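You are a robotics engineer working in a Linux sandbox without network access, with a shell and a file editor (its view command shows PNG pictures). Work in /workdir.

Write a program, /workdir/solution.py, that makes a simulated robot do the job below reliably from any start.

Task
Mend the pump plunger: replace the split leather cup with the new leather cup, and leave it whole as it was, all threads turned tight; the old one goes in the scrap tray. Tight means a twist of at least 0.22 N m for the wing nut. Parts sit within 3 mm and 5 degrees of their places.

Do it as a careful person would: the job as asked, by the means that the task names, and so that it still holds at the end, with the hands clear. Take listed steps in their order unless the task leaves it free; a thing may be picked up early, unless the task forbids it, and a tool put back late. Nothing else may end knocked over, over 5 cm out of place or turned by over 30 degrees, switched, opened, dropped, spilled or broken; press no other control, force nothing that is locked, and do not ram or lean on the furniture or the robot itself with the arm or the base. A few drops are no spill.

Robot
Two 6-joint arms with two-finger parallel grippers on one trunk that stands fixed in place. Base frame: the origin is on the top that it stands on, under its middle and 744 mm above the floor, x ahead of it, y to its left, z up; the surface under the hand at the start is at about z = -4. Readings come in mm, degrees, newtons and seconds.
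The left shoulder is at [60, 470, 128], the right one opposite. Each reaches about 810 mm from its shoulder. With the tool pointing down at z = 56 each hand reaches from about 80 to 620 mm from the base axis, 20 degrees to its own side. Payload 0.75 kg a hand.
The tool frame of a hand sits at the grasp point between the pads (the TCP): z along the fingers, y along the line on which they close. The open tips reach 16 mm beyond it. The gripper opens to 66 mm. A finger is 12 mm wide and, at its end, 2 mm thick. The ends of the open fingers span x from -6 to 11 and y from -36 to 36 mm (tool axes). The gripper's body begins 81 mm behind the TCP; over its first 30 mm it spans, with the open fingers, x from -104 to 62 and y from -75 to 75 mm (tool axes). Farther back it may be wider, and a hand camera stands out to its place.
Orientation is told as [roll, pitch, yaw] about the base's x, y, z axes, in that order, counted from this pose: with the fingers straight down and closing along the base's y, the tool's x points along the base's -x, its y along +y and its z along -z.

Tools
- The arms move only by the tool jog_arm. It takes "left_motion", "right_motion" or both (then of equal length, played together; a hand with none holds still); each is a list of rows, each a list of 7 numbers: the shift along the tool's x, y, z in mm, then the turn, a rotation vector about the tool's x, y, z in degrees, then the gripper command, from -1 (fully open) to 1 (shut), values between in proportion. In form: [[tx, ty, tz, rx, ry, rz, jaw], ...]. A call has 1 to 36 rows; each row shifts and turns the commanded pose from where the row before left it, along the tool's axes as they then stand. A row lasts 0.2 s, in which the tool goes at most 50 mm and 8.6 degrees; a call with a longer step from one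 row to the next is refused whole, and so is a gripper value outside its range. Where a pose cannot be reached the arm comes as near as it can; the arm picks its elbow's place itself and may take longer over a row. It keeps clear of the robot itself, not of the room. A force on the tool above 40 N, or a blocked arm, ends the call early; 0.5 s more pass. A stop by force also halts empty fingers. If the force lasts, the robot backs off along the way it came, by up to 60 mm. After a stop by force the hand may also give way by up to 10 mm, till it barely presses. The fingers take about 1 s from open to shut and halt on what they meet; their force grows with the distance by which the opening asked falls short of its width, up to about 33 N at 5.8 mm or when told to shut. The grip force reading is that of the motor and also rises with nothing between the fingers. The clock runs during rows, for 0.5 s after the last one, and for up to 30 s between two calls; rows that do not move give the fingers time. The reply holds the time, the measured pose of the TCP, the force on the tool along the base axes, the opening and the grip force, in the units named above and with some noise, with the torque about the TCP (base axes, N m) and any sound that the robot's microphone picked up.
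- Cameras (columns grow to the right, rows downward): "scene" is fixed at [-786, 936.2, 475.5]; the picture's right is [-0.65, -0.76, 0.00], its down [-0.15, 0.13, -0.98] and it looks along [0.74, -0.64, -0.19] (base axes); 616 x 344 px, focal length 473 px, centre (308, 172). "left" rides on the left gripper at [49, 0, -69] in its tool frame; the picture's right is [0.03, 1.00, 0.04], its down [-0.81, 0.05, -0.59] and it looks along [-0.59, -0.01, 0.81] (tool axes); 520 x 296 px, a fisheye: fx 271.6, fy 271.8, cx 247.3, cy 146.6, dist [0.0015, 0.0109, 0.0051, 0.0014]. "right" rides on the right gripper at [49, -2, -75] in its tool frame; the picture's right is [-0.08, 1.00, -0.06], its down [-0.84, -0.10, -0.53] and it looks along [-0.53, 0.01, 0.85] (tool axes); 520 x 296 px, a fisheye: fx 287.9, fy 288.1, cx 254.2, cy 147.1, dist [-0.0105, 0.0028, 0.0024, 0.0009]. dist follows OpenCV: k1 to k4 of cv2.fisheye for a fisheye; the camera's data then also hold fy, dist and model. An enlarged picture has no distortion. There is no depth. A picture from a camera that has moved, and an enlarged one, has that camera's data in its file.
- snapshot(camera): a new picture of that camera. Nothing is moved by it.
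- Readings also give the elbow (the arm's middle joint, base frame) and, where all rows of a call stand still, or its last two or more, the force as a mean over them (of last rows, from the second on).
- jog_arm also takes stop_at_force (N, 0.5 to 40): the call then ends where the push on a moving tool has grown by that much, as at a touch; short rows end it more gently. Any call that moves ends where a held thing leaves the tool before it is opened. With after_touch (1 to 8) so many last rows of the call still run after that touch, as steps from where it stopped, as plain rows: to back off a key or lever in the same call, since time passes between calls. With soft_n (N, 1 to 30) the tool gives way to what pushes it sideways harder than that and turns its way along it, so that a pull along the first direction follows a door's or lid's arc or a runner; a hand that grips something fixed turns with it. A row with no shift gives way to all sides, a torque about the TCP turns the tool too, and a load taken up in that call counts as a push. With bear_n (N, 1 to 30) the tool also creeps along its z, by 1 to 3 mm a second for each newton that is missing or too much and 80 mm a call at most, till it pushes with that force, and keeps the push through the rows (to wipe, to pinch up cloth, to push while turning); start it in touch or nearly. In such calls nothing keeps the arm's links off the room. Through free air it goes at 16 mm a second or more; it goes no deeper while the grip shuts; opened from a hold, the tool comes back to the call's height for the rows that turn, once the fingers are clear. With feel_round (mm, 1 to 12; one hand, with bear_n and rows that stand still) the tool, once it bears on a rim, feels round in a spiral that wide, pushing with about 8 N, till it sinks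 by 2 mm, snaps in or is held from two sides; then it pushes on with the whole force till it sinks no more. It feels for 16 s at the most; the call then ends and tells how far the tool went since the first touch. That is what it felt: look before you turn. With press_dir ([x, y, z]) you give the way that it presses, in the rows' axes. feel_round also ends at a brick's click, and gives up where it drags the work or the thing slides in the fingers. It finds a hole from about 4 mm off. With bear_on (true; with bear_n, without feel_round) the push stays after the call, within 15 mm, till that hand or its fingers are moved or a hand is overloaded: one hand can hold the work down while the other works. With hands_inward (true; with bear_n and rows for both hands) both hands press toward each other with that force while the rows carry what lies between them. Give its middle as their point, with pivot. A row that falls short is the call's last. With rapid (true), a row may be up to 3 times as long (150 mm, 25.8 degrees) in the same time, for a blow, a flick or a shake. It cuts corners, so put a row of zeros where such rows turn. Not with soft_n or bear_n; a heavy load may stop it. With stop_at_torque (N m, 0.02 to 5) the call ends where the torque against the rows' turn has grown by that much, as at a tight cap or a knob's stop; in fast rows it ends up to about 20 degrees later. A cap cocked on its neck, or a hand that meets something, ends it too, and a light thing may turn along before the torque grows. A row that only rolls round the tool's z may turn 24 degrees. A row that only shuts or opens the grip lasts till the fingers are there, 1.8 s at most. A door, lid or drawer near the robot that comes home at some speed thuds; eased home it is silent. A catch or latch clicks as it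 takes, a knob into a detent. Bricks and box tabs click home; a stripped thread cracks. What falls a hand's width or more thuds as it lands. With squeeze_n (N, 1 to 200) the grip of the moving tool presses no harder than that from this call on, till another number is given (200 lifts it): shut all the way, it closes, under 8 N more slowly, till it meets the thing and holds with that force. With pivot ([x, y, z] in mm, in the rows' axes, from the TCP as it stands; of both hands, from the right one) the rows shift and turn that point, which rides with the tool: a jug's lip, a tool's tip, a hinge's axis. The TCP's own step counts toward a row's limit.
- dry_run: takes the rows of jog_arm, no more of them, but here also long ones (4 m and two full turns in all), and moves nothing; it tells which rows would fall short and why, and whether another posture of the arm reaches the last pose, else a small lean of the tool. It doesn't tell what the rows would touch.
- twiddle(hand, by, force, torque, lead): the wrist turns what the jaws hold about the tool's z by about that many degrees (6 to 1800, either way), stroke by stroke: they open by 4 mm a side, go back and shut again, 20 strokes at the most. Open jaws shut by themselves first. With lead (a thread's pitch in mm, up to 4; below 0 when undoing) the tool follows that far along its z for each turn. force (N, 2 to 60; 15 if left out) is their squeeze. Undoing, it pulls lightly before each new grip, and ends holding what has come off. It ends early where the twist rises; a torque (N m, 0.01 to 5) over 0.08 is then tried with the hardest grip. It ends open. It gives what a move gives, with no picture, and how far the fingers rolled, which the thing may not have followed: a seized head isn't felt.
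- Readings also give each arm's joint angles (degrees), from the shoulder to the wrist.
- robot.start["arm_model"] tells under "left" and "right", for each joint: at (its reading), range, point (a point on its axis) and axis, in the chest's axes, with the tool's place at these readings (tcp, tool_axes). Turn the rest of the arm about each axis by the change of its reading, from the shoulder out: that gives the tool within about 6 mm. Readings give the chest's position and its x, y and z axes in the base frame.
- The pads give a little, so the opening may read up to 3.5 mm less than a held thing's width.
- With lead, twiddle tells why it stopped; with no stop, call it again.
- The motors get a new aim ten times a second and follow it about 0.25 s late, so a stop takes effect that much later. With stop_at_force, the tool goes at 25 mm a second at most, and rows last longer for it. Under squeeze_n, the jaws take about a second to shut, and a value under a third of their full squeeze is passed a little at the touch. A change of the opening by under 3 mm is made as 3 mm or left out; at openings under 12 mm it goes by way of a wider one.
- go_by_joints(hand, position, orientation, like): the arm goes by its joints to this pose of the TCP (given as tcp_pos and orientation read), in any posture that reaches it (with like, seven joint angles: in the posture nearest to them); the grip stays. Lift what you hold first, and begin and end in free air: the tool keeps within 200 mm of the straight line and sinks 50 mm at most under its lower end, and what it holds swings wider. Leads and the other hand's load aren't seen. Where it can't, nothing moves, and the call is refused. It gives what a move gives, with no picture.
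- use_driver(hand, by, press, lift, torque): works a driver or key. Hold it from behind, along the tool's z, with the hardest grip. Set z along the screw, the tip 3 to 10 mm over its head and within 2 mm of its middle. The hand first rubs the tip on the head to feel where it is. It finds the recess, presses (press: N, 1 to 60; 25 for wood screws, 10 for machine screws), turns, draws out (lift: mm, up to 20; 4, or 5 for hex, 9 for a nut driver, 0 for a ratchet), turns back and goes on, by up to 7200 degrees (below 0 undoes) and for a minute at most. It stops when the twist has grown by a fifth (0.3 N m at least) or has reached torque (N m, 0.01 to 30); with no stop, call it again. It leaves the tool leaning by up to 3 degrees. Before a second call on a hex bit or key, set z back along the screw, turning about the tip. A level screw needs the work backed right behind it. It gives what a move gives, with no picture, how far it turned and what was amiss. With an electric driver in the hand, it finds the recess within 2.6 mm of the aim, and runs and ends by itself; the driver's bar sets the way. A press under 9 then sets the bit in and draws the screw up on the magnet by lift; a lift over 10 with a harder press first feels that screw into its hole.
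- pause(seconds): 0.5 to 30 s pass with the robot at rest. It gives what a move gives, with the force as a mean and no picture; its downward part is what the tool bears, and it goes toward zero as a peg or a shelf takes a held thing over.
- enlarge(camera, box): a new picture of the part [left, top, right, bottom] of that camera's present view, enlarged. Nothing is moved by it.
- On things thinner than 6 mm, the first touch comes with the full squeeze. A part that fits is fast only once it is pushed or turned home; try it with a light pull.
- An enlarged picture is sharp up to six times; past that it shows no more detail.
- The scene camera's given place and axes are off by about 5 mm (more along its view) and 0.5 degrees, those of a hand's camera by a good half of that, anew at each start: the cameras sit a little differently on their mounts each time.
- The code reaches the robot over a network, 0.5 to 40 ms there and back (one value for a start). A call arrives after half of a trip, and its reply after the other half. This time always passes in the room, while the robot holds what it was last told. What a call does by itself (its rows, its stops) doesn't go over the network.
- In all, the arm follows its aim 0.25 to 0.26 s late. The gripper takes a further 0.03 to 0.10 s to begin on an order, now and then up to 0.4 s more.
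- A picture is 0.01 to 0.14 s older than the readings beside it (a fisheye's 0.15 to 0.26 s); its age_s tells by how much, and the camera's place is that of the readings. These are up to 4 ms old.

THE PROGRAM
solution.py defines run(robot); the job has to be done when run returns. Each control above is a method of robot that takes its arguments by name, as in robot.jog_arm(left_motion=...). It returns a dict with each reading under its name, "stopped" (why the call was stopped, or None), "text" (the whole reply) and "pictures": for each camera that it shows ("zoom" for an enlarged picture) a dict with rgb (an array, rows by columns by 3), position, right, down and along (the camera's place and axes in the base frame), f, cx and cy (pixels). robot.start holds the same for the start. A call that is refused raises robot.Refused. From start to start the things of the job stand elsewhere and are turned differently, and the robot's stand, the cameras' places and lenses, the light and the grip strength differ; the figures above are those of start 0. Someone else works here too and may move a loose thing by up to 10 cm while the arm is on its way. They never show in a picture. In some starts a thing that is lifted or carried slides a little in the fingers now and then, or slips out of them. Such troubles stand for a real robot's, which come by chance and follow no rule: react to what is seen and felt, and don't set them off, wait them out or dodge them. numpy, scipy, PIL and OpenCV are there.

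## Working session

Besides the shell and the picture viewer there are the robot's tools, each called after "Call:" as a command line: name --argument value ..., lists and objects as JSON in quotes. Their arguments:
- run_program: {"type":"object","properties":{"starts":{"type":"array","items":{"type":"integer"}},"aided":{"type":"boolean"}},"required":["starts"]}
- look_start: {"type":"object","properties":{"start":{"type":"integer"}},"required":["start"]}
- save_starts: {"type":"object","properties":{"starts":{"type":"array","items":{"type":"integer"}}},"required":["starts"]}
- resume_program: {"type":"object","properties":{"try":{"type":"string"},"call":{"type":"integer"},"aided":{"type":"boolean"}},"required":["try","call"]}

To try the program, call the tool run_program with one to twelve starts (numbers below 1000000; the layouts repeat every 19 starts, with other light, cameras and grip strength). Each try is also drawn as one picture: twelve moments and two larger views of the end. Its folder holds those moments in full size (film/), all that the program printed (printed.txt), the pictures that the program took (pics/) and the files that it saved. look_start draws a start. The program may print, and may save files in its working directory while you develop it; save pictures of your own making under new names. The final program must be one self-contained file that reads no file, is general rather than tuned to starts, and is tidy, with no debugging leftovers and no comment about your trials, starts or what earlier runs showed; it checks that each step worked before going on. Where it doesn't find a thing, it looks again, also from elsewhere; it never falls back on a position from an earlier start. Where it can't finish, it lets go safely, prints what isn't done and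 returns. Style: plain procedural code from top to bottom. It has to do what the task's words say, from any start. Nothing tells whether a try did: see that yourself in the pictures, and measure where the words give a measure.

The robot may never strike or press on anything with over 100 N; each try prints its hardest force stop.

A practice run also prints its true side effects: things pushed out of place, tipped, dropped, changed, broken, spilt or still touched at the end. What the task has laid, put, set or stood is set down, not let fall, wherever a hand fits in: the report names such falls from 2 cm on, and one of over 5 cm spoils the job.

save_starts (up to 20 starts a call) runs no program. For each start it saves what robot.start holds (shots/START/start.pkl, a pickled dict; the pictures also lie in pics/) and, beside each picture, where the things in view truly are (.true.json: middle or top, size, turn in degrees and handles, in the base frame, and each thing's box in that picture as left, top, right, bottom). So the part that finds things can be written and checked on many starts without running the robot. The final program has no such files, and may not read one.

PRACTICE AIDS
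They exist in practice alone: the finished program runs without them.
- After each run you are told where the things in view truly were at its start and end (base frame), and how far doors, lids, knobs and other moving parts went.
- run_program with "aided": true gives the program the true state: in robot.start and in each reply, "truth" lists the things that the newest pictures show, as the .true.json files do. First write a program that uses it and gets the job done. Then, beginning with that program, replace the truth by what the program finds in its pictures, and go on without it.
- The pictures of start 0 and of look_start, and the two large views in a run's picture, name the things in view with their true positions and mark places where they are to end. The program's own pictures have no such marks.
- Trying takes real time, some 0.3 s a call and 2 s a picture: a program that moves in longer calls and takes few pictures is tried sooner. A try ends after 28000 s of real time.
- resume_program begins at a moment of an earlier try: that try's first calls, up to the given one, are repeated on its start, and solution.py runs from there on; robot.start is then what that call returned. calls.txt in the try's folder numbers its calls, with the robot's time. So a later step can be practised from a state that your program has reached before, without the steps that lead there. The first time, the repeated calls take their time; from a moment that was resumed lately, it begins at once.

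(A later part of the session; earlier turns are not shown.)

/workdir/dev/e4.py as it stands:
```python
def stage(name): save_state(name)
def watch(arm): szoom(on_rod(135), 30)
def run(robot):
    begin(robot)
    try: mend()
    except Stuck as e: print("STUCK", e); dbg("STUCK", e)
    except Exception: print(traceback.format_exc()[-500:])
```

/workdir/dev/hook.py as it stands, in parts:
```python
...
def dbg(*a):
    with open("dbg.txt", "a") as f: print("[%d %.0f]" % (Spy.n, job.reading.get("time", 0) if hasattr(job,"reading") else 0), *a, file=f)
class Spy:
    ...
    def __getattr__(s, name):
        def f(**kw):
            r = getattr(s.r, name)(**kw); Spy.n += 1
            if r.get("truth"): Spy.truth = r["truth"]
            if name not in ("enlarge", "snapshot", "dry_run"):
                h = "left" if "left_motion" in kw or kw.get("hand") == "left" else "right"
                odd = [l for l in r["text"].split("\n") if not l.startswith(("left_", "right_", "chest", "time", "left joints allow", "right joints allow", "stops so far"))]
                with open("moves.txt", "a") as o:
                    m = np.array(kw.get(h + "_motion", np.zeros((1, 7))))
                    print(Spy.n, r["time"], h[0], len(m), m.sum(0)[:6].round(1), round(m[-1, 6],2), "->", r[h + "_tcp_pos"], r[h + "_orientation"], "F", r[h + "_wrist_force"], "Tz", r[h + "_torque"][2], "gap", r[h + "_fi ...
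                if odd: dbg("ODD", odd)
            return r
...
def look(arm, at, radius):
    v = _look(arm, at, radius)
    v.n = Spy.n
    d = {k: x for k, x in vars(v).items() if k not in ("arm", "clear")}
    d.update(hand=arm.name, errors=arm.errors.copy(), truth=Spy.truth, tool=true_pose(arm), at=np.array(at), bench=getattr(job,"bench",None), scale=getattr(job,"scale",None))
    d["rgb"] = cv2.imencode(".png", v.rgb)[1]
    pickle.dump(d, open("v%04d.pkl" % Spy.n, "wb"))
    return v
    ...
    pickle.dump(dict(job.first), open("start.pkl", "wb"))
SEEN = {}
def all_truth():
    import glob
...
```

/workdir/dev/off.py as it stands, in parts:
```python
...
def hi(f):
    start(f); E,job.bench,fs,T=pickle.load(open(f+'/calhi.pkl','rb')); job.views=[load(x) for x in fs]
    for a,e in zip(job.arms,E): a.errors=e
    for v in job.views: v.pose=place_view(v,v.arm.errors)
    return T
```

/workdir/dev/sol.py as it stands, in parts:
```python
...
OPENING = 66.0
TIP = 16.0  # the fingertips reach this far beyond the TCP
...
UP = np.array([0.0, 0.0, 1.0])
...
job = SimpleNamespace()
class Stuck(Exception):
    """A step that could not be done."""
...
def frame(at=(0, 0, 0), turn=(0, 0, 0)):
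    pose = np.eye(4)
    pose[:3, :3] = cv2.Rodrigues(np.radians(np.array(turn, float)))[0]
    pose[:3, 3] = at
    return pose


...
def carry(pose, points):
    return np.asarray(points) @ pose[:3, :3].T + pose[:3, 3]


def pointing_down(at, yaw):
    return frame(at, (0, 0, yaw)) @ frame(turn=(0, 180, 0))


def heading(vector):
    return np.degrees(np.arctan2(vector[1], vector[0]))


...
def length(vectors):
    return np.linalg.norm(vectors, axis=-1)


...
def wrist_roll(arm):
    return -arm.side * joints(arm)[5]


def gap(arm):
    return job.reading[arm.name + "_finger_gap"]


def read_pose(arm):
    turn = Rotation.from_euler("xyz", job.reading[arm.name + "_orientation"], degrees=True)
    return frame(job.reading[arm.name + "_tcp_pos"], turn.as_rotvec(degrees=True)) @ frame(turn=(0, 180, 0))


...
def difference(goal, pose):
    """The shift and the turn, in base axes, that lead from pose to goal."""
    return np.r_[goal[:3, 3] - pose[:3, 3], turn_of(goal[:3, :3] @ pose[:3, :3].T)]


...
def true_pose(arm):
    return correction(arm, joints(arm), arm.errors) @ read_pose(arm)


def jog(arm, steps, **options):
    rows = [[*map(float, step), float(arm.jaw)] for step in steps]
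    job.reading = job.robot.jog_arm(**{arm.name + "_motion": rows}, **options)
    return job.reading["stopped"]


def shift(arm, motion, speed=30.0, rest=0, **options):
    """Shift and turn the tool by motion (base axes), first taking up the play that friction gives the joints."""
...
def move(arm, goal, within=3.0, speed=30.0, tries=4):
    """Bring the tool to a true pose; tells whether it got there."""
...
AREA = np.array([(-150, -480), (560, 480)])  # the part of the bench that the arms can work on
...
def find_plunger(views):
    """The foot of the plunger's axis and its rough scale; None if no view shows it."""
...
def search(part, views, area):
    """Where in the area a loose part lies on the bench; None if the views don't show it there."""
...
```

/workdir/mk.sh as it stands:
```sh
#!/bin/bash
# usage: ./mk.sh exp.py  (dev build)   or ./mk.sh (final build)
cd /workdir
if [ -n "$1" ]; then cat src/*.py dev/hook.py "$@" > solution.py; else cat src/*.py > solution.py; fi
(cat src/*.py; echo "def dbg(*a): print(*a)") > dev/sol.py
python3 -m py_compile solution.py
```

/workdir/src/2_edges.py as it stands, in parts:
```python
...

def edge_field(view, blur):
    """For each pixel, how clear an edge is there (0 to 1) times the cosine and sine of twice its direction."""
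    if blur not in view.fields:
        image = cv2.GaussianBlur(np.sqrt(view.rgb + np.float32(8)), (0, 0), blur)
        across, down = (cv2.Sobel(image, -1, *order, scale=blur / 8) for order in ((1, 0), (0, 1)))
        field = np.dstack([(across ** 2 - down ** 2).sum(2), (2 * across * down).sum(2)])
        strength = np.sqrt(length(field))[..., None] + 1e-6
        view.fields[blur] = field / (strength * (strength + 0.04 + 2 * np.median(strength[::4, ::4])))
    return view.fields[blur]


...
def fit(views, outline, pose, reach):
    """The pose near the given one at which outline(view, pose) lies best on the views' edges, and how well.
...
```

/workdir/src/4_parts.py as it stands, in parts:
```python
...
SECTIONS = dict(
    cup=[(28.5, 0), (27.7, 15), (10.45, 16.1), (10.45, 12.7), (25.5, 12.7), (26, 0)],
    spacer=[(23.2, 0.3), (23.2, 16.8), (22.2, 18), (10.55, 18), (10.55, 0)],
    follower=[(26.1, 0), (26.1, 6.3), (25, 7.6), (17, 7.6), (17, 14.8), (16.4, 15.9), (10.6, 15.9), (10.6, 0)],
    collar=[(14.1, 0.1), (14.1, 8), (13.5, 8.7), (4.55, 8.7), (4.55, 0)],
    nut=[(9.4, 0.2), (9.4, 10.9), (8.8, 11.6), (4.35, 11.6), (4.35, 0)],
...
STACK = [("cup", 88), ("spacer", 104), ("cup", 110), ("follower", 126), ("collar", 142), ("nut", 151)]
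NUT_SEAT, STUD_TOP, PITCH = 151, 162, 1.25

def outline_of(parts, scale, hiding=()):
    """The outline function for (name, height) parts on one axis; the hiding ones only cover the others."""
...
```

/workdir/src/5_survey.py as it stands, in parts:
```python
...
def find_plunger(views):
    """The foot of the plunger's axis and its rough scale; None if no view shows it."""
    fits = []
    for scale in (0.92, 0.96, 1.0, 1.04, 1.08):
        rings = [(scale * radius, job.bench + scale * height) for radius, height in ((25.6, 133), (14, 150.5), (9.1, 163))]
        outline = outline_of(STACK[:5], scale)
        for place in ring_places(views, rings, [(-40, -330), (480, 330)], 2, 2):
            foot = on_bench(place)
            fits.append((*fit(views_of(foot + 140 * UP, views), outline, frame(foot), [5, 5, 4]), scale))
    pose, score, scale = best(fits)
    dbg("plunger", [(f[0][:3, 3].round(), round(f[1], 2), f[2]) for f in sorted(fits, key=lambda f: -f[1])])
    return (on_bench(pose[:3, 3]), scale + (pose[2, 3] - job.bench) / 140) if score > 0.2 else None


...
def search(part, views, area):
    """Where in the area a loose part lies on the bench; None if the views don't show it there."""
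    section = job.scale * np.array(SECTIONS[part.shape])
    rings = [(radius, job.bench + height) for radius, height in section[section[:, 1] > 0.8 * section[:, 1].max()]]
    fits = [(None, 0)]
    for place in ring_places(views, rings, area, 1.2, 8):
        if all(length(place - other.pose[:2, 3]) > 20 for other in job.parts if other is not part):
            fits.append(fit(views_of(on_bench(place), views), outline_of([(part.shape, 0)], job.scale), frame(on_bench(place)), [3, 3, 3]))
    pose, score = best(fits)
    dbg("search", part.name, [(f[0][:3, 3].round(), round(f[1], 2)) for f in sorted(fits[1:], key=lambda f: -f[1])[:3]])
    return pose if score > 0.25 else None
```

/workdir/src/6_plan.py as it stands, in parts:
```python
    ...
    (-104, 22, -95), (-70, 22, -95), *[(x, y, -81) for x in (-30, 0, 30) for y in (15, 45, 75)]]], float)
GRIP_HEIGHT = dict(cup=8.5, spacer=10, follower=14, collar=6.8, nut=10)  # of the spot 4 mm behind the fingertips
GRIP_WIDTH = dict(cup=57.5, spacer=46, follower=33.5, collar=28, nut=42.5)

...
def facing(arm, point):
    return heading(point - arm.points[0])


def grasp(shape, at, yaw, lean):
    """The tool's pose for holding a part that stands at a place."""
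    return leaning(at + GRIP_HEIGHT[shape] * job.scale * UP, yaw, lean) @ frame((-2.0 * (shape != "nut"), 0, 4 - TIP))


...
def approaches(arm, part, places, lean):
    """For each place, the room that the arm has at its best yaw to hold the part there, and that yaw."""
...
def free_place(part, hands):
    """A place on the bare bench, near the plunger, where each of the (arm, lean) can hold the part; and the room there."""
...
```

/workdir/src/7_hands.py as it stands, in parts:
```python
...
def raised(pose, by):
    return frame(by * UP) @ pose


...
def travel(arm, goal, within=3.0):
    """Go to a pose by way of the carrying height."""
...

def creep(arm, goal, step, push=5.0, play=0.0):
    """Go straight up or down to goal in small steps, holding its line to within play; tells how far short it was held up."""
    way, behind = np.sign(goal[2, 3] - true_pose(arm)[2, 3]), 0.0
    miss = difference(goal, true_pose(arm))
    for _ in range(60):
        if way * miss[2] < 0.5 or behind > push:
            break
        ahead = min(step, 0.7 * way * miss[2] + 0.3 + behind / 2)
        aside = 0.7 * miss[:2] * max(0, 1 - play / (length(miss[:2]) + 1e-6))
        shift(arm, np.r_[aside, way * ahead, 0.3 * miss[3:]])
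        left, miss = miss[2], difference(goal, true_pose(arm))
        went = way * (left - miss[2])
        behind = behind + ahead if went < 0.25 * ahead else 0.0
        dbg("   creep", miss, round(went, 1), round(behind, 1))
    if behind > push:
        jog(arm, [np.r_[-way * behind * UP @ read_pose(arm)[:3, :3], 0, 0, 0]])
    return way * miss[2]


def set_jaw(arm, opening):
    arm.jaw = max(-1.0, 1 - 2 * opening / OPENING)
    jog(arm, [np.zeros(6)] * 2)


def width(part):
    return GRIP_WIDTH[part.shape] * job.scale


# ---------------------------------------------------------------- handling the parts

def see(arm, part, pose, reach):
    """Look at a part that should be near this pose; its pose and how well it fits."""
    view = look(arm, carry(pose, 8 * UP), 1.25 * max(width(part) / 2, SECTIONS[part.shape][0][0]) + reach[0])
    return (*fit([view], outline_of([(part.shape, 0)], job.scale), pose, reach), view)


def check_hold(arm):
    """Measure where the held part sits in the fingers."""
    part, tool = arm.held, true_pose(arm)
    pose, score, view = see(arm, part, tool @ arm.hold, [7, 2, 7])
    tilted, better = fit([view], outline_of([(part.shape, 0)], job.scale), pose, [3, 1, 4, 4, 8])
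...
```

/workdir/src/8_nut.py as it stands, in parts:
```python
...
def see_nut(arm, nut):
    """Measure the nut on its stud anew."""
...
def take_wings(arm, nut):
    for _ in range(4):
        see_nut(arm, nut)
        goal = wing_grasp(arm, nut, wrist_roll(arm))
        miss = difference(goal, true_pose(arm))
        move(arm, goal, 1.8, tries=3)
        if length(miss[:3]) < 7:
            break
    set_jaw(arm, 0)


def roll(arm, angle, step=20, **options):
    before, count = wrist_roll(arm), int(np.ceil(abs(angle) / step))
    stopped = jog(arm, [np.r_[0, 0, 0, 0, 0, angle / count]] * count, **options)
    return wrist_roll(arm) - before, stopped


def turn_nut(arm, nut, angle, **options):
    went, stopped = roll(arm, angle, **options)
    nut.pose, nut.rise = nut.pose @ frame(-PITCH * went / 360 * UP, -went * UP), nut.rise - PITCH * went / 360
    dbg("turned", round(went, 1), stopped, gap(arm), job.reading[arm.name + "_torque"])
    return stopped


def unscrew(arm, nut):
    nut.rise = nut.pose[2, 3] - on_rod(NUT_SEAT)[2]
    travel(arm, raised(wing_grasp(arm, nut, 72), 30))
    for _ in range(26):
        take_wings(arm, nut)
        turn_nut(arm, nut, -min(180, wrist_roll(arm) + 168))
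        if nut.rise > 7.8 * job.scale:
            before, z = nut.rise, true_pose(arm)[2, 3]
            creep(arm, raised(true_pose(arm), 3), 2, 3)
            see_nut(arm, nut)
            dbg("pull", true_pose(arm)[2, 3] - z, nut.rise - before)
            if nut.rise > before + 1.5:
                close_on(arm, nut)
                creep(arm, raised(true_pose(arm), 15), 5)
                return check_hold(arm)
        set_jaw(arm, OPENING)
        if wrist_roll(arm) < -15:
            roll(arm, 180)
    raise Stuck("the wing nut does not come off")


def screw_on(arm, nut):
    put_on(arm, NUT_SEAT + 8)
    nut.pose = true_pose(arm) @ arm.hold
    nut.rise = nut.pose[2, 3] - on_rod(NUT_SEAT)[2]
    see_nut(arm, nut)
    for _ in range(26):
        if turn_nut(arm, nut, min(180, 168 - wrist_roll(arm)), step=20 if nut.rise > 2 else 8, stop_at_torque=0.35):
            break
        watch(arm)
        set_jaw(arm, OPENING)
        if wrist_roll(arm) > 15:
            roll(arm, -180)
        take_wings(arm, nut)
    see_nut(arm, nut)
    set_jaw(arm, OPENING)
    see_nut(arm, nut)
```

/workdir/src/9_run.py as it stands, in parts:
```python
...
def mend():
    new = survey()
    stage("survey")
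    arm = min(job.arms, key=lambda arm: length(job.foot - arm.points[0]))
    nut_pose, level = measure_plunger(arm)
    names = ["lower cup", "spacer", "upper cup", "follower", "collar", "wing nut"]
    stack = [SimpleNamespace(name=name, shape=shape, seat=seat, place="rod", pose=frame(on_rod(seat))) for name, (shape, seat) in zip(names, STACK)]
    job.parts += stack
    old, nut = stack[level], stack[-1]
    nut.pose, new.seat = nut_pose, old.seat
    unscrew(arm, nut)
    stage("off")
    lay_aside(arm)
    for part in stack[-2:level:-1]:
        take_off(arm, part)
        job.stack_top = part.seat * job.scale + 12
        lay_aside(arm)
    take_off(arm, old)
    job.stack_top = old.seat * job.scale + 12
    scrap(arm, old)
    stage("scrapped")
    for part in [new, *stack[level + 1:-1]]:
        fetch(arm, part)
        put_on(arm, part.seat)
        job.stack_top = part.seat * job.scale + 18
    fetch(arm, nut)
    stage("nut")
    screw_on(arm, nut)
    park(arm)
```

```bash
cd /workdir && python3 - <<'E'
s=open('src/7_hands.py').read()
a=s.index("def creep("); 
s=s[:a]+'''def creep(arm, goal, step, push=5.0, play=0.0):
    """Go straight up or down to goal in small steps, holding its line to within play.

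    Ends early where the force against the way grows by push. Tells how far short of the goal it ended.
    """
    miss = difference(goal, true_pose(arm))
    way, forces, waited = np.sign(miss[2]), [], 0
    for _ in range(80):
        if way * miss[2] < 0.5 or forces and forces[-1] > np.percentile(forces, 35) + push:
            break
        ahead = min(step, 0.45 * way * miss[2] + 0.5 + waited / 2)
        aside = 0.7 * miss[:2] * max(0, 1 - play / (length(miss[:2]) + 1e-6))
        stopped = shift(arm, np.r_[aside, way * ahead, 0.3 * miss[3:]])
        left, miss = miss[2], difference(goal, true_pose(arm))
        waited = waited + 1 if way * (left - miss[2]) < 0.25 * ahead else 0
        if forces or not 0 < waited < 3:
            forces.append(-way * job.reading[arm.name + "_wrist_force"][2])
        dbg("   creep", miss, round(left - miss[2], 1), job.reading[arm.name + "_wrist_force"])
        if stopped or waited > 5:
            break
    return way * miss[2]


def open_to(arm, opening):
    arm.jaw = max(-1.0, 1 - 2 * opening / OPENING)
    jog(arm, [np.zeros(6)] * 2)


def shut(arm, squeeze=200):
    arm.jaw = 1.0
    jog(arm, [np.zeros(6)] * 2, squeeze_n=squeeze)
    for _ in range(6 * (squeeze < 200)):
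        before = gap(arm)
        jog(arm, [np.zeros(6)] * 2)
        if abs(gap(arm) - before) < 0.3:
            break


def width(part):
    return GRIP_WIDTH[part.shape] * job.scale


# ---------------------------------------------------------------- handling the parts

def see(arm, part, pose, reach):
    """Look at a part that should be near this pose; its pose and how well it fits."""
    view = look(arm, carry(pose, 8 * UP), 1.25 * max(width(part) / 2, SECTIONS[part.shape][0][0]) + reach[0])
    return (*fit([view], part_outline(part, pose), pose, reach), view)


def part_outline(part, pose):
    threaded = length(pose[:2, 3] - job.foot[:2]) < 6
    return outline_of([(part.shape, 0)], job.scale, [("rod", (job.foot[2] - pose[2, 3]) / job.scale)] * int(threaded))


def check_hold(arm):
    """Measure where the held part sits in the fingers."""
    part, tool = arm.held, true_pose(arm)
    pose, score, view = see(arm, part, tool @ arm.hold, [8, 2, 8])
    tilted, better = fit([view], part_outline(part, pose), pose, [3, 1.5, 4, 5, 10, 6 * (part.shape == "nut")])
    dbg("hold", part.name, carry(np.linalg.inv(tool), pose[:3, 3]), round(score, 2), "was", arm.hold[:3, 3], "tilt", difference(np.linalg.inv(pose) @ tilted, np.eye(4)), round(better, 2), "gap", gap(arm), round(width(part), 1))
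    if better > score + 0.04:
        pose, score = tilted, better
    if score < SEEN or abs(gap(arm) - width(part)) > 4:
        raise Stuck("lost " + part.name)
    arm.hold = np.linalg.inv(tool) @ pose


def close_on(arm, part):
    shut(arm, 7 if part.shape == "cup" and part.place != "rod" else 200)
    tool = true_pose(arm)
    arm.held, part.place = part, "hand"
    arm.hold = np.linalg.inv(tool) @ frame(part.pose[:3, 3], (heading(tool[:3, 1]) - 90) * UP)
    arm.hold[1, 3] = 0
    check_hold(arm)


def let_go(arm, place):
    part = arm.held
    part.pose, part.place, arm.held = true_pose(arm) @ arm.hold, place, None
    part.pose = frame(part.pose[:3, 3], (heading(part.pose[:3, 1]) - 90) * UP)
    open_to(arm, width(part) + 12)


def holding_at(arm, at, yaw):
    """The tool's pose that stands the held part upright at a place."""
    return frame(at, yaw * UP) @ np.linalg.inv(arm.hold)


def pick_up(arm, part, lean=0):
    room, (yaw,) = approaches(arm, part, part.pose[:3, 3], lean)
    dbg("pick_up", part.name, arm.name, part.pose[:3, 3], room, yaw, lean)
    if part.shape == "nut":
        yaw = heading(part.pose[:3, 0])
    open_to(arm, width(part) + 16)
    travel(arm, raised(grasp(part.shape, part.pose[:3, 3], yaw, lean), 28), 4)
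    part.pose, score, _ = see(arm, part, part.pose, [12, 12, 4, 0, 0, 10 * (part.shape == "nut")])
    dbg("seen", part.pose[:3, 3], round(score, 2))
    if score < SEEN:
        raise Stuck("moved " + part.name)
    if part.shape == "nut":
        yaw = heading(part.pose[:3, 0])
    creep(arm, grasp(part.shape, part.pose[:3, 3], yaw, lean), 4)
    close_on(arm, part)
    move(arm, raised(true_pose(arm), 25), 8, 8)
    check_hold(arm)


def set_down(arm, at, yaw, place):
    part = arm.held
    dbg("set_down", part.name, arm.name, at, yaw)
    travel(arm, holding_at(arm, at + (35 if place == "tray" else 20) * UP, yaw), 4)
    check_hold(arm)
    short = creep(arm, holding_at(arm, at - 2 * UP, yaw), 4, 4, play=1.5)
    let_go(arm, place)
    move(arm, raised(true_pose(arm), 25), 8, 8)
    pose, score, _ = see(arm, part, part.pose, [8, 8, 4, 0, 0, 10 * (part.shape == "nut")])
    dbg("laid", round(short - 2, 1), pose[:3, 3], pose[:3, 3] - part.pose[:3, 3], round(score, 2))
    part.pose = pose


def lay_aside(arm, lean=0, then=()):
    at, room = free_place(arm.held, [(arm, lean), *then])
    dbg("free", at, room)
    set_down(arm, at, approaches(arm, arm.held, at, lean)[1][0], "bench")


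def on_rod(height):
    return job.foot + height * job.scale * UP


def take_off(arm, part):
    yaw = facing(arm, job.foot)
    open_to(arm, width(part) + 12)
    travel(arm, pointing_down(on_rod(STUD_TOP) + (TIP + 14) * UP, yaw))
    part.pose = frame(on_rod(part.seat))
    short = creep(arm, grasp(part.shape, part.pose[:3, 3], yaw, 0), 5)
    dbg("take_off", part.name, round(short, 1))
    close_on(arm, part)
    creep(arm, holding_at(arm, on_rod(STUD_TOP) + 12 * UP, yaw), 5, 20, play=0.4)
    check_hold(arm)


def put_on(arm, seat, yaw):
    part = arm.held
    travel(arm, holding_at(arm, on_rod(STUD_TOP) + 16 * UP, yaw), 2)
    check_hold(arm)
    short = creep(arm, holding_at(arm, on_rod(seat) - 2 * UP, yaw), 2.5 if seat < 140 else 1.6, 5)
    dbg("put_on", part.name, round(short - 2, 1))
    watch(arm)
    check_hold(arm)
    if part.shape == "nut":
        return
    if (true_pose(arm) @ arm.hold)[2, 3] > on_rod(seat)[2] + 3:
        raise Stuck("jam " + part.name)
    let_go(arm, "rod")
    creep(arm, pointing_down(on_rod(STUD_TOP) + (TIP + 10) * UP, yaw), 7, 15)
    pose, score, _ = see(arm, part, part.pose, [4, 4, 8])
    dbg("seated", pose[:3, 3] - on_rod(seat), round(score, 2))

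'''
open('src/7_hands.py','w').write(s)
s=open('src/2_edges.py').read()
s=s.replace("def edge_field","SEEN = 0.4  # an outline that fits this well counts as seen\n\n\ndef edge_field")
open('src/2_edges.py','w').write(s)
s=open('src/6_plan.py').read()
s=s.replace("collar=6.8,","collar=7.3,").replace("cup=57.5, spacer=46, follower=33.5, collar=28","cup=56, spacer=46, follower=33.2, collar=27")
open('src/6_plan.py','w').write(s)
s=open('src/4_parts.py').read()
s=s.replace("151, 162, 1.25","151, 161.5, 1.25")
open('src/4_parts.py','w').write(s)
s=open('src/5_survey.py').read()
s=s.replace("if score > 0.2 else","if score > 0.3 else").replace("if score > 0.25 else","if score > SEEN else")
open('src/5_survey.py','w').write(s)
s=open('src/8_nut.py').read()
s=s.replace("    set_jaw(arm, 0)","    shut(arm)").replace("set_jaw(arm, OPENING)","open_to(arm, OPENING)")
a=s.index("            before, z = nut.rise"); b=s.index("        open_to(arm, OPENING)\n        if wrist_roll(arm) < -15")
s=s[:a]+'''            short = creep(arm, raised(true_pose(arm), 6), 2, 10)
            nut.rise += (6 - short) / 2
            see_nut(arm, nut)
            dbg("pull", 6 - short, nut.rise)
            if nut.rise > 10.7 * job.scale:
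                close_on(arm, nut)
                creep(arm, raised(true_pose(arm), 15), 5, 15)
                return check_hold(arm)
'''+s[b:]
a=s.index("def screw_on")
s=s[:a]+'''def screw_on(arm, nut):
    yaw = facing(arm, job.foot) + 150
    put_on(arm, NUT_SEAT + 8, yaw)
    nut.pose = true_pose(arm) @ arm.hold
    nut.rise = nut.pose[2, 3] - on_rod(NUT_SEAT)[2]
    see_nut(arm, nut)
    stage("tip")
    for turn in range(40, 321, 40):
        miss = difference(holding_at(arm, on_rod(NUT_SEAT), yaw - turn), true_pose(arm))
        shift(arm, np.r_[0.7 * miss[:2], -0.2, 40 * read_pose(arm)[:3, 2]])
        dbg("start", miss, job.reading[arm.name + "_wrist_force"], job.reading[arm.name + "_torque"])
    nut.pose = true_pose(arm) @ arm.hold
    nut.pose = frame(nut.pose[:3, 3], heading(nut.pose[:3, 0]) * UP)
    see_nut(arm, nut)
    for _ in range(26):
        watch(arm)
        open_to(arm, OPENING)
        if wrist_roll(arm) > 15:
            roll(arm, -180)
        take_wings(arm, nut)
        if nut.rise < 1.5:
            stage("near%d" % Spy.n)
        if turn_nut(arm, nut, min(180, 168 - wrist_roll(arm)), step=20 if nut.rise > 2 else 5, stop_at_torque=0.35):
            break
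    see_nut(arm, nut)
    open_to(arm, OPENING)
    see_nut(arm, nut)

'''
open('src/8_nut.py','w').write(s)
s=open('src/9_run.py').read()
s=s.replace("put_on(arm, part.seat)","put_on(arm, part.seat, facing(arm, job.foot))")
open('src/9_run.py','w').write(s)
s=open('dev/hook.py').read()
s=s.replace("SEEN = {}\n","").replace('"stops so far"))]','"stops so far"))]')
open('dev/hook.py','w').write(s)
E
./mk.sh dev/e4.py; cat dev/t10.py; python3 dev/t10.py 2>&1 | sed 's/np.float64//g; s/array//g' | cut -c1-170 | head -60
```

```text
from off import *
np.set_printoptions(legacy='1.25')
def d(*a):
    if a[0]=='plunger':
        b=a[1][0]; print('  plunger',b,[x[1] for x in a[1] if length(x[0][:2]-b[0][:2])>15][:1])
    else: print('  ',*a)
sol.dbg=d
for f in sorted(glob.glob('runs/01[01]_*'))[int(sys.argv[1])::2]:
    T=hi(f); t=time.time(); print(f,T['wing nut']['centre'],T['new']['centre'],T['scrap tray']['centre'],round(T['new']['size'][0]/56,2))
    foot,job.scale=find_plunger(job.views); t1=time.time()
    find_tray(job.views); t2=time.time()
    job.parts=[SimpleNamespace(pose=frame(foot))]
    search(SimpleNamespace(name='new',shape='cup'),job.views,AREA); print('   s %.2f'%job.scale,np.diff([t,t1,t2,time.time()]))
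Traceback (most recent call last):
  File "/workdir/dev/t10.py", line 8, in <module>
    for f in sorted(glob.glob('runs/01[01]_*'))[int(sys.argv[1])::2]:
                                                    ~~~~~~~~^^^
IndexError: list index out of range
```

```bash
cd /workdir && cat > dev/t10.py <<'E'
from off import *
np.set_printoptions(legacy='1.25')
def d(*a):
    if a[0]=='plunger':
        b=a[1][0]; print('plunger',b[1],[x[1] for x in a[1] if length(x[0][:2]-b[0][:2])>15][:1],end=' ')
    elif a[0]=='search': print('cup',[x[1] for x in a[2]],end=' ')
sol.dbg=d
for f in sorted(glob.glob('runs/01[01]_*'))[int(sys.argv[1])::2]:
    T=hi(f); t=time.time(); print(f[-2:],end=' ')
    foot,job.scale=find_plunger(job.views); t1=time.time()
    job.parts=[SimpleNamespace(pose=frame(foot))]
    p=search(SimpleNamespace(name='new',shape='cup'),job.views,AREA); print('ds %.3f'%(job.scale-T['new']['size'][0]/56),(foot-T['wing nut']['centre'])[:2],(p[:3,3]-T['new']['centre'])[:2])
E
export OMP_NUM_THREADS=1; python3 dev/t10.py 0 > /tmp/a 2>&1 & python3 dev/t10.py 1; wait; cat /tmp/a
```

```text
26 plunger 0.56 [0.1] cup [0.79, 0.24, 0.2] ds -0.008 [0.58 0.1 ] [ 0.72 -0.88]
31 plunger 0.58 [0.1] cup [0.82, 0.2, 0.19] ds 0.001 [7.53 0.01] [8.23 0.38]
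33 plunger 0.58 [0.29] cup [0.83, 0.24, 0.22] ds 0.003 [-2.64 -1.62] [-1.35 -0.92]
35 plunger 0.53 [0.1] cup [0.79, 0.19, 0.18] ds 0.004 [-0.56 -3.02] [-1.36 -1.94]
37 plunger 0.55 [0.1] cup [0.84, 0.22, 0.2] ds 0.006 [-1.56  0.93] [-2.36  1.22]
21 plunger 0.54 [0.16] cup [0.79, 0.2, 0.2] ds -0.003 [ 0.13 -1.61] [ 0.64 -1.27]
29 plunger 0.59 [0.2] cup [0.77, 0.24, 0.22] ds -0.000 [ 6.17 -0.11] [ 7.19 -0.82]
23 plunger 0.52 [0.1] cup [0.8, 0.16, 0.16] ds 0.012 [1.9  0.99] [1.39 1.91]
27 plunger 0.56 [0.1] cup [0.84, 0.2, 0.2] ds 0.009 [-3.91 -1.76] [-1.49 -2.1 ]
32 plunger 0.6 [0.1] cup [0.71, 0.2, 0.19] ds -0.004 [-3.64 -0.05] [-4.05 -0.21]
34 plunger 0.62 [0.15] cup [0.64, 0.19, 0.18] ds 0.007 [ 1.18 -1.98] [ 0.92 -0.76]
36 plunger 0.59 [0.12] cup [0.81, 0.22, 0.19] ds 0.007 [ 2.78 -0.99] [ 3.12 -0.64]
20 plunger 0.57 [0.21] cup [0.84, 0.21, 0.21] ds 0.005 [-0.19 -1.17] [ 0.76 -0.9 ]
25 plunger 0.52 [0.24] cup [0.83, 0.21, 0.2] ds 0.007 [ 0.34 -2.12] [ 2.31 -1.51]
34 plunger 0.6 [0.14] cup [0.66, 0.2, 0.18] ds 0.010 [ 1.69 -2.34] [ 0.63 -0.69]
```

```bash
cd /workdir && sed -i 's/if score > 0.3 else/if score > SEEN else/' src/5_survey.py && ./mk.sh dev/e4.py && mkdir -p bak && tar czf bak/src_015.tgz src dev/*.py && df -h . | tail -1 && du -sh runs
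```

```text
/dev/vda        252G  3.0G   79G   4% /
1.6G	runs
```

Call:
run_program --starts '[38,39,40,41,42,43,44,45]' --aided true

```text
start 38: the program ran to its end; ended at 524 s after 423 calls; force stops 0; side effects: none; picture: runs/015_start38/film.png
truly, at the start (base frame, mm): leather cup middle [121.0, 128.0, 4.0], turned -16.0 degrees; leather cup middle [207.0, -36.0, 113.0], turned -91.0 degrees; brass follower middle [207.0, -36.0, 129.0], turned -91.0 degrees; steel collar middle [207.0, -36.0, 141.0], turned -91.0 degrees; wing nut middle [207.0, -36.0, 157.0], turned 32.0 degrees; split leather cup middle [207.0, -36.0, 91.0], turned -91.0 degrees; scrap top [156.0, -165.0, 0.0], turned -71.0 degrees; plunger leaflet middle [489.0, -58.0, 124.0], turned -82.0 degrees; scrap tray middle [156.0, -165.0, 8.0], turned -71.0 degrees
truly, at the end (base frame, mm): leather cup middle [121.0, 128.0, 4.0], turned -16.0 degrees; brass spacer middle [207.0, -36.0, 108.0], turned -88.0 degrees; leather cup middle [309.0, -148.0, 4.0], turned -117.0 degrees; brass follower middle [45.0, -215.0, 4.0], turned 2.0 degrees; steel collar middle [211.0, -274.0, 1.0], turned -88.0 degrees; wing nut middle [111.0, -283.0, 8.0], turned 106.0 degrees; split leather cup middle [206.0, -36.0, 91.0], turned -91.0 degrees; scrap top [156.0, -165.0, 0.0], turned -71.0 degrees; scrap tray middle [156.0, -165.0, 8.0], turned -71.0 degrees; plunger leaflet middle [489.0, -58.0, 124.0], turned -82.0 degrees
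STUCK lost spacer

start 39: the program ran to its end; ended at 1049 s after 992 calls; force stops 0; side effects: none; picture: runs/015_start39/film.png
truly, at the start (base frame, mm): leather cup middle [229.0, 146.0, 7.0], turned -176.0 degrees; leather cup middle [222.0, -11.0, 114.0], turned -86.0 degrees; brass follower middle [222.0, -11.0, 129.0], turned -86.0 degrees; steel collar middle [222.0, -11.0, 141.0], turned -86.0 degrees; wing nut middle [222.0, -11.0, 158.0], turned -70.0 degrees; split leather cup middle [222.0, -11.0, 92.0], turned -86.0 degrees; scrap top [128.0, -164.0, 3.0], turned -95.0 degrees; plunger leaflet middle [463.0, 5.0, 132.0], turned -80.0 degrees; scrap tray middle [128.0, -164.0, 11.0], turned -95.0 degrees
truly, at the end (base frame, mm): leather cup middle [222.0, -11.0, 92.0], turned -120.0 degrees; leather cup middle [222.0, -11.0, 114.0], turned -85.0 degrees; brass follower middle [222.0, -11.0, 129.0], turned -85.0 degrees; steel collar middle [222.0, -11.0, 141.0], turned -85.0 degrees; wing nut middle [222.0, -11.0, 164.0], turned 60.0 degrees; split leather cup middle [127.0, -163.0, 11.0], turned -82.0 degrees; scrap top [128.0, -164.0, 3.0], turned -95.0 degrees; scrap tray middle [128.0, -164.0, 11.0], turned -95.0 degrees; plunger leaflet middle [463.0, 5.0, 132.0], turned -80.0 degrees

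start 40: the program ran to its end; ended at 689 s after 607 calls; force stops 0; side effects: none; picture: runs/015_start40/film.png
truly, at the start (base frame, mm): leather cup middle [273.0, 59.0, 88.0], turned -90.0 degrees; leather cup middle [244.0, 164.0, -1.0], turned 86.0 degrees; brass follower middle [273.0, 59.0, 127.0], turned -90.0 degrees; steel collar middle [273.0, 59.0, 139.0], turned -90.0 degrees; wing nut middle [273.0, 59.0, 156.0], turned -90.0 degrees; split leather cup middle [273.0, 59.0, 110.0], turned -90.0 degrees; scrap top [338.0, -215.0, -5.0], turned -83.0 degrees; scrap tray middle [338.0, -215.0, 3.0], turned -83.0 degrees; plunger leaflet middle [531.0, 182.0, 116.0], turned -73.0 degrees
truly, at the end (base frame, mm): leather cup middle [273.0, 59.0, 88.0], turned -90.0 degrees; leather cup middle [272.0, 59.0, 110.0], turned -66.0 degrees; brass follower middle [272.0, 60.0, 127.0], turned 179.0 degrees; steel collar middle [272.0, 59.0, 139.0], turned -91.0 degrees; wing nut middle [242.0, 207.0, 2.0], turned 42.0 degrees; split leather cup middle [340.0, -217.0, 3.0], turned -13.0 degrees; scrap top [338.0, -215.0, -5.0], turned -83.0 degrees; scrap tray middle [338.0, -215.0, 3.0], turned -83.0 degrees; plunger leaflet middle [531.0, 182.0, 116.0], turned -73.0 degrees
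STUCK moved wing nut

start 41: the program ran to its end; ended at 1077 s after 991 calls; force stops 0; side effects: none; picture: runs/015_start41/film.png
truly, at the start (base frame, mm): leather cup middle [155.0, -121.0, 94.0], turned 97.0 degrees; brass spacer middle [155.0, -121.0, 112.0], turned 97.0 degrees; leather cup middle [293.0, -157.0, 1.0], turned -160.0 degrees; brass follower middle [155.0, -121.0, 135.0], turned 97.0 degrees; steel collar middle [155.0, -121.0, 148.0], turned 97.0 degrees; wing nut middle [155.0, -121.0, 165.0], turned 97.0 degrees; split leather cup middle [155.0, -121.0, 118.0], turned 97.0 degrees; scrap top [257.0, 117.0, -4.0], turned 104.0 degrees
truly, at the end (base frame, mm): leather cup middle [257.0, 118.0, 5.0], turned -38.0 degrees; brass spacer middle [155.0, -121.0, 113.0], turned 97.0 degrees; leather cup middle [154.0, -121.0, 94.0], turned -113.0 degrees; brass follower middle [155.0, -121.0, 135.0], turned 97.0 degrees; steel collar middle [154.0, -121.0, 148.0], turned 98.0 degrees; wing nut middle [155.0, -121.0, 165.0], turned -171.0 degrees; split leather cup middle [155.0, -121.0, 118.0], turned 112.0 degrees; scrap top [257.0, 117.0, -4.0], turned 104.0 degrees; scrap tray middle [257.0, 117.0, 6.0], turned 104.0 degrees

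start 42: the program ran to its end; ended at 1158 s after 1050 calls; force stops 0; side effects: none; picture: runs/015_start42/film.png
truly, at the start (base frame, mm): leather cup middle [263.0, 216.0, 7.0], turned 112.0 degrees; brass spacer middle [306.0, 42.0, 111.0], turned -95.0 degrees; leather cup middle [306.0, 42.0, 116.0], turned -95.0 degrees; brass follower middle [306.0, 42.0, 131.0], turned -95.0 degrees; steel collar middle [306.0, 42.0, 144.0], turned -95.0 degrees; wing nut middle [306.0, 42.0, 160.0], turned -95.0 degrees; split leather cup middle [306.0, 42.0, 94.0], turned -95.0 degrees; scrap top [253.0, -218.0, 3.0], turned -91.0 degrees; plunger leaflet middle [574.0, 82.0, 129.0], turned -83.0 degrees; scrap tray middle [253.0, -218.0, 11.0], turned -91.0 degrees
truly, at the end (base frame, mm): leather cup middle [306.0, 42.0, 94.0], turned 68.0 degrees; leather cup middle [306.0, 42.0, 116.0], turned -95.0 degrees; brass follower middle [305.0, 42.0, 131.0], turned -94.0 degrees; steel collar middle [306.0, 42.0, 144.0], turned -80.0 degrees; wing nut middle [306.0, 42.0, 160.0], turned 119.0 degrees; split leather cup middle [256.0, -220.0, 11.0], turned -139.0 degrees; scrap top [253.0, -218.0, 3.0], turned -91.0 degrees; scrap tray middle [253.0, -218.0, 11.0], turned -91.0 degrees

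start 43: the program ran to its end; ended at 1137 s after 1062 calls; force stops 0; side effects: none; picture: runs/015_start43/film.png
truly, at the start (base frame, mm): leather cup middle [139.0, -55.0, 92.0], turned 84.0 degrees; leather cup middle [259.0, -151.0, 4.0], turned -12.0 degrees; brass follower middle [139.0, -55.0, 130.0], turned 84.0 degrees; steel collar middle [139.0, -55.0, 143.0], turned 84.0 degrees; wing nut middle [139.0, -55.0, 159.0], turned 84.0 degrees; split leather cup middle [139.0, -55.0, 114.0], turned 84.0 degrees; scrap top [291.0, 93.0, 0.0], turned 63.0 degrees
truly, at the end (base frame, mm): leather cup middle [293.0, 92.0, 8.0], turned 123.0 degrees; leather cup middle [139.0, -56.0, 92.0], turned 9.0 degrees; brass follower middle [139.0, -55.0, 130.0], turned 111.0 degrees; steel collar middle [139.0, -55.0, 143.0], turned 82.0 degrees; wing nut middle [139.0, -55.0, 159.0], turned -25.0 degrees; split leather cup middle [139.0, -56.0, 114.0], turned 82.0 degrees; scrap top [294.0, 93.0, 0.0], turned 63.0 degrees; scrap tray middle [294.0, 93.0, 8.0], turned 63.0 degrees

start 44: the program ran to its end; ended at 256 s after 173 calls; force stops 0; side effects: the hand isn't clear of pl nut; picture: runs/015_start44/film.png
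truly, at the start (base frame, mm): leather cup middle [167.0, -2.0, 88.0], turned 85.0 degrees; leather cup middle [215.0, -165.0, 3.0], turned 67.0 degrees; brass follower middle [167.0, -2.0, 125.0], turned 85.0 degrees; steel collar middle [167.0, -2.0, 137.0], turned 85.0 degrees; wing nut middle [167.0, -2.0, 156.0], turned 176.0 degrees; split leather cup middle [167.0, -2.0, 110.0], turned 85.0 degrees; scrap top [160.0, 170.0, -1.0], turned 62.0 degrees; scrap tray middle [160.0, 170.0, 8.0], turned 62.0 degrees
truly, at the end (base frame, mm): leather cup middle [167.0, -2.0, 88.0], turned 85.0 degrees; leather cup middle [215.0, -165.0, 3.0], turned 67.0 degrees; brass follower middle [167.0, -2.0, 125.0], turned 85.0 degrees; steel collar middle [167.0, -2.0, 137.0], turned 85.0 degrees; wing nut middle [167.0, -2.0, 161.0], turned -29.0 degrees; split leather cup middle [167.0, -2.0, 110.0], turned 85.0 degrees; scrap top [160.0, 170.0, -1.0], turned 62.0 degrees; scrap tray middle [160.0, 170.0, 8.0], turned 62.0 degrees; plunger leaflet middle [-198.0, 17.0, 132.0], turned 77.0 degrees
STUCK lost wing nut

start 45: the program ran to its end; ended at 845 s after 794 calls; force stops 0; side effects: the hand isn't clear of pl follower; picture: runs/015_start45/film.png
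truly, at the start (base frame, mm): leather cup middle [295.0, 11.0, 92.0], turned -88.0 degrees; leather cup middle [356.0, 128.0, 5.0], turned -139.0 degrees; brass follower middle [295.0, 11.0, 129.0], turned -88.0 degrees; steel collar middle [295.0, 11.0, 141.0], turned -88.0 degrees; wing nut middle [295.0, 11.0, 159.0], turned -53.0 degrees; split leather cup middle [295.0, 11.0, 113.0], turned -88.0 degrees; scrap top [250.0, -158.0, 2.0], turned -89.0 degrees; scrap tray middle [250.0, -158.0, 11.0], turned -89.0 degrees; plunger leaflet middle [575.0, 47.0, 123.0], turned -84.0 degrees
truly, at the end (base frame, mm): leather cup middle [260.0, -158.0, 10.0], turned -114.0 degrees; leather cup middle [294.0, 11.0, 92.0], turned -129.0 degrees; brass follower middle [212.0, 235.0, 5.0], turned -88.0 degrees; steel collar middle [156.0, 151.0, 2.0], turned -55.0 degrees; wing nut middle [241.0, 151.0, 9.0], turned -120.0 degrees; split leather cup middle [294.0, 12.0, 113.0], turned -86.0 degrees; scrap top [250.0, -158.0, 2.0], turned -89.0 degrees; scrap tray middle [250.0, -158.0, 11.0], turned -89.0 degrees; plunger leaflet middle [575.0, 47.0, 123.0], turned -84.0 degrees
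STUCK lost follower
```

```bash
cd /workdir && cat > dev/tl.sh <<'E'
#!/bin/bash
# tl.sh folder n  -> last n non-creep debug lines
grep -v "creep" /workdir/runs/$1/dbg.txt | sed 's/np.float64//g; s/  */ /g' | tail -${2:-5} | cut -c1-${3:-190}
E
chmod +x dev/tl.sh; for s in 38 40 44 45; do echo == $s; dev/tl.sh 015_start$s 4; done; echo == 39;  dev/tl.sh 015_start39 28; grep -h measured runs/015*/dbg.txt | sed 's/np.float64//g' | awk '{print $4, $(NF-1), $NF}'
```

```text
== 38
[408 513] hold spacer [ 1.83 0.2 19.59] 0.77 was [ 1.89 0. 19.94] tilt [ 0.26 0.01 -0.15 -0.04 -0.53 0. ] 0.78 gap 45.8 45.7
[422 522] ODD ['stopped in row 1 (right hand): the held thing left the tool; the commanded pose is now the measured one']
[423 524] hold spacer [-5.06 0.74 17.7 ] 0.01 was [ 1.83 0.2 19.59] tilt [ 1.21 -0.06 1.58 1.15 7.92 -0. ] -0.05 gap 0.0 45.7
[423 524] STUCK lost spacer
== 40
[601 680] seated [-0.12 -0.64 -0.66] 0.8
[601 680] pick_up wing nut left [172.58 205.89 -7.66] [44.66] 300 0
[607 689] seen [167.78 206.12 -8.99] 0.07
[607 689] STUCK moved wing nut
== 44
[171 255] hold wing nut [ 1.51 0.26 31.74] 0.43 was [ 1.49 0. 29.25] tilt [ 0.15 -0.05 -0.14 -0.21 -0.85 3.39] 0.7 gap 40.3 41.4
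[172 255] ODD ['stopped in row 1 (right hand): the held thing left the tool; the commanded pose is now the measured one']
[173 256] hold wing nut [-1.4 0.36 39.26] 0.7 was [ 1.35 0.21 31.88] tilt [ 0.09 -0. -0.22 -0.09 -0.18 0.42] 0.71 gap 0.0 41.4
[173 256] STUCK lost wing nut
== 45
[792 843] hold follower [ 1.05 0.06 24.69] 0.72 was [ 1.45 0. 25.63] tilt [ 0.03 0.02 0.04 -0.04 -0.11 -0. ] 0.72 gap 32.0 32.7
[793 843] ODD ['stopped in row 6 (left hand): the held thing left the tool; the commanded pose is now the measured one']
[794 845] hold follower [ 5.47 0.42 31. ] 0.28 was [ 1.05 0.06 24.69] tilt [ 1.43 -0.34 -1.47 -0.36 -7.42 0. ] 0.35 gap 0.0 32.7
[794 845] STUCK lost follower
== 39
[920 962] pick_up wing nut right [ 255.94 -156.39 -0.05] [24.52] 30 0
[927 972] seen [ 255.9 -156.19 -0.04] 0.75
[936 979] hold wing nut [-1.12 0.19 21.32] 0.76 was [-1.3 0. 21.15] tilt [-0.08 -0.04 0.19 -0.37 -0.21 -0.19] 0.76 gap 41.2 41.5
[938 981] hold wing nut [-1.36 -0.06 21.14] 0.76 was [-1.12 0.19 21.32] tilt [ 0. -0.07 -0.01 -0.37 0. -0.07] 0.76 gap 41.2 41.5
[938 981] STATE nut 938
[946 992] hold wing nut [-1.14 0.19 23.88] 0.69 was [-1.36 -0.06 21.14] tilt [ 0.1 -0.05 -0.47 0. 0.55 0.27] 0.7 gap 41.2 41.5
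[951 996] put_on wing nut 17.9
[953 996] hold wing nut [-0.97 -0.09 23.89] 0.69 was [-1.14 0.19 23.88] tilt [ 0.01 -0.03 -0.26 -0.04 0.56 0.28] 0.71 gap 41.2 41.5
[954 996] nut [-0.24 -0.52 -1.07] 0.46 [-0.24 1.48 25.49] -139.1 0.64 in tool [-1.77 -0.08 25.17]
[954 996] STATE tip 954
[955 998] start [ 0.14 -1.81 -25.72 -0.42 0.55 -39.92] [4.0, 11.7, 3.5] [-0.13, 0.05, 0.03]
[956 1000] start [ -0.44 -1.84 -23.82 -0.4 0.39 -40.16] [0.9, 2.7, -2.0] [0.19, -0.03, 0.04]
[957 1002] start [ -0.26 -0.67 -21.67 -0.35 0.13 -40.25] [0.4, 2.3, -3.0] [0.21, -0.09, 0.02]
[958 1004] start [ -0.5 -0.07 -21.59 -0.34 0.24 -40.22] [1.0, 1.6, -2.3] [0.21, -0.04, 0.04]
[959 1005] start [ -0.5 0.72 -21. -0.43 0.46 -40.09] [-1.0, -6.0, -7.3] [0.23, -0.01, 0.03]
[960 1007] start [ 0.01 1.33 -21.6 -0.06 0.56 -39.93] [-2.9, -9.2, -7.2] [0.29, 0.0, 0.02]
[961 1009] start [ 0.41 -0.27 -22.76 -0.26 0.98 -39.96] [1.5, 7.8, 2.9] [-0.1, -0.06, 0.03]
[962 1010] start [ 1.16 -0.96 -25.55 -0.29 0.98 -40.14] [-0.4, -3.7, -2.3] [0.2, -0.04, 0.01]
[963 1010] nut [ 0.04 -0.7 -1.09] 0.43 [-0.9 0.91 25.06] -99.0 0.68 in tool [-1.33 0.07 24.08]
[967 1014] nut [ 0.3 -0.38 -0.12] 0.42 [-0.09 -0.51 20.6 ] -102.5 0.17 in tool [ 2.01 0.36 26.74]
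[971 1021] turned 175.1 None 0.0 [-0.26, 0.04, -0.01]
[975 1025] nut [-0.19 -0.94 0.6 ] 0.42 [-0.53 0.43 18.51] 92.1 0.16 in tool [ 0.67 1.4 26.93]
[979 1032] turned 179.3 None 2.8 [-0.01, -0.02, 0.07]
[983 1036] nut [ 0.05 -0.09 -0.55] 0.5 [ 0.13 0.31 18.28] -76.6 0.06 in tool [-0.11 -2.06 19.52]
[987 1040] ODD ['stopped in row 5 (right hand): the held thing left the tool; the commanded pose is now the measured one']
[987 1042] turned 71.1 stopped in row 5 (right hand): the held thing left the tool; the commanded pose is now the measured one 0.0 [-0.23, 0.12, -0.04]
[988 1042] nut [ 0.12 -0.3 -0.61] 0.44 [ 0.38 0.52 19.18] -153.2 0.74 in tool [ 0.99 1.03 19.82]
[990 1043] nut [ 0.1 -0.17 0.07] 0.4 [ 0.93 0.01 23.66] -155.8 0.1 in tool [ 0.9 0.73 14.87]
0.42 [(36.0), (150.0)]
['stopped measured one']
['stopped measured one']
0.37 [(21.0), (90.0)]
['stopped measured one']
71.1 0.12, -0.04]
0.4 [(202.0), (54.0)]
0.4 [(0.0), (53.0)]
['stopped measured one']
174.4 0.22, -0.3]
0.45 [(0.0), (192.0)]
['stopped measured one']
114.2 -0.11, -0.1]
0.42 [(0.0), (0.0)]
['stopped measured one']
27.4 -0.01, -0.23]
0.39 [(0.0), (0.0)]
['stopped measured one']
0.37 [(0.0), (0.0)]
['stopped measured one']
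```

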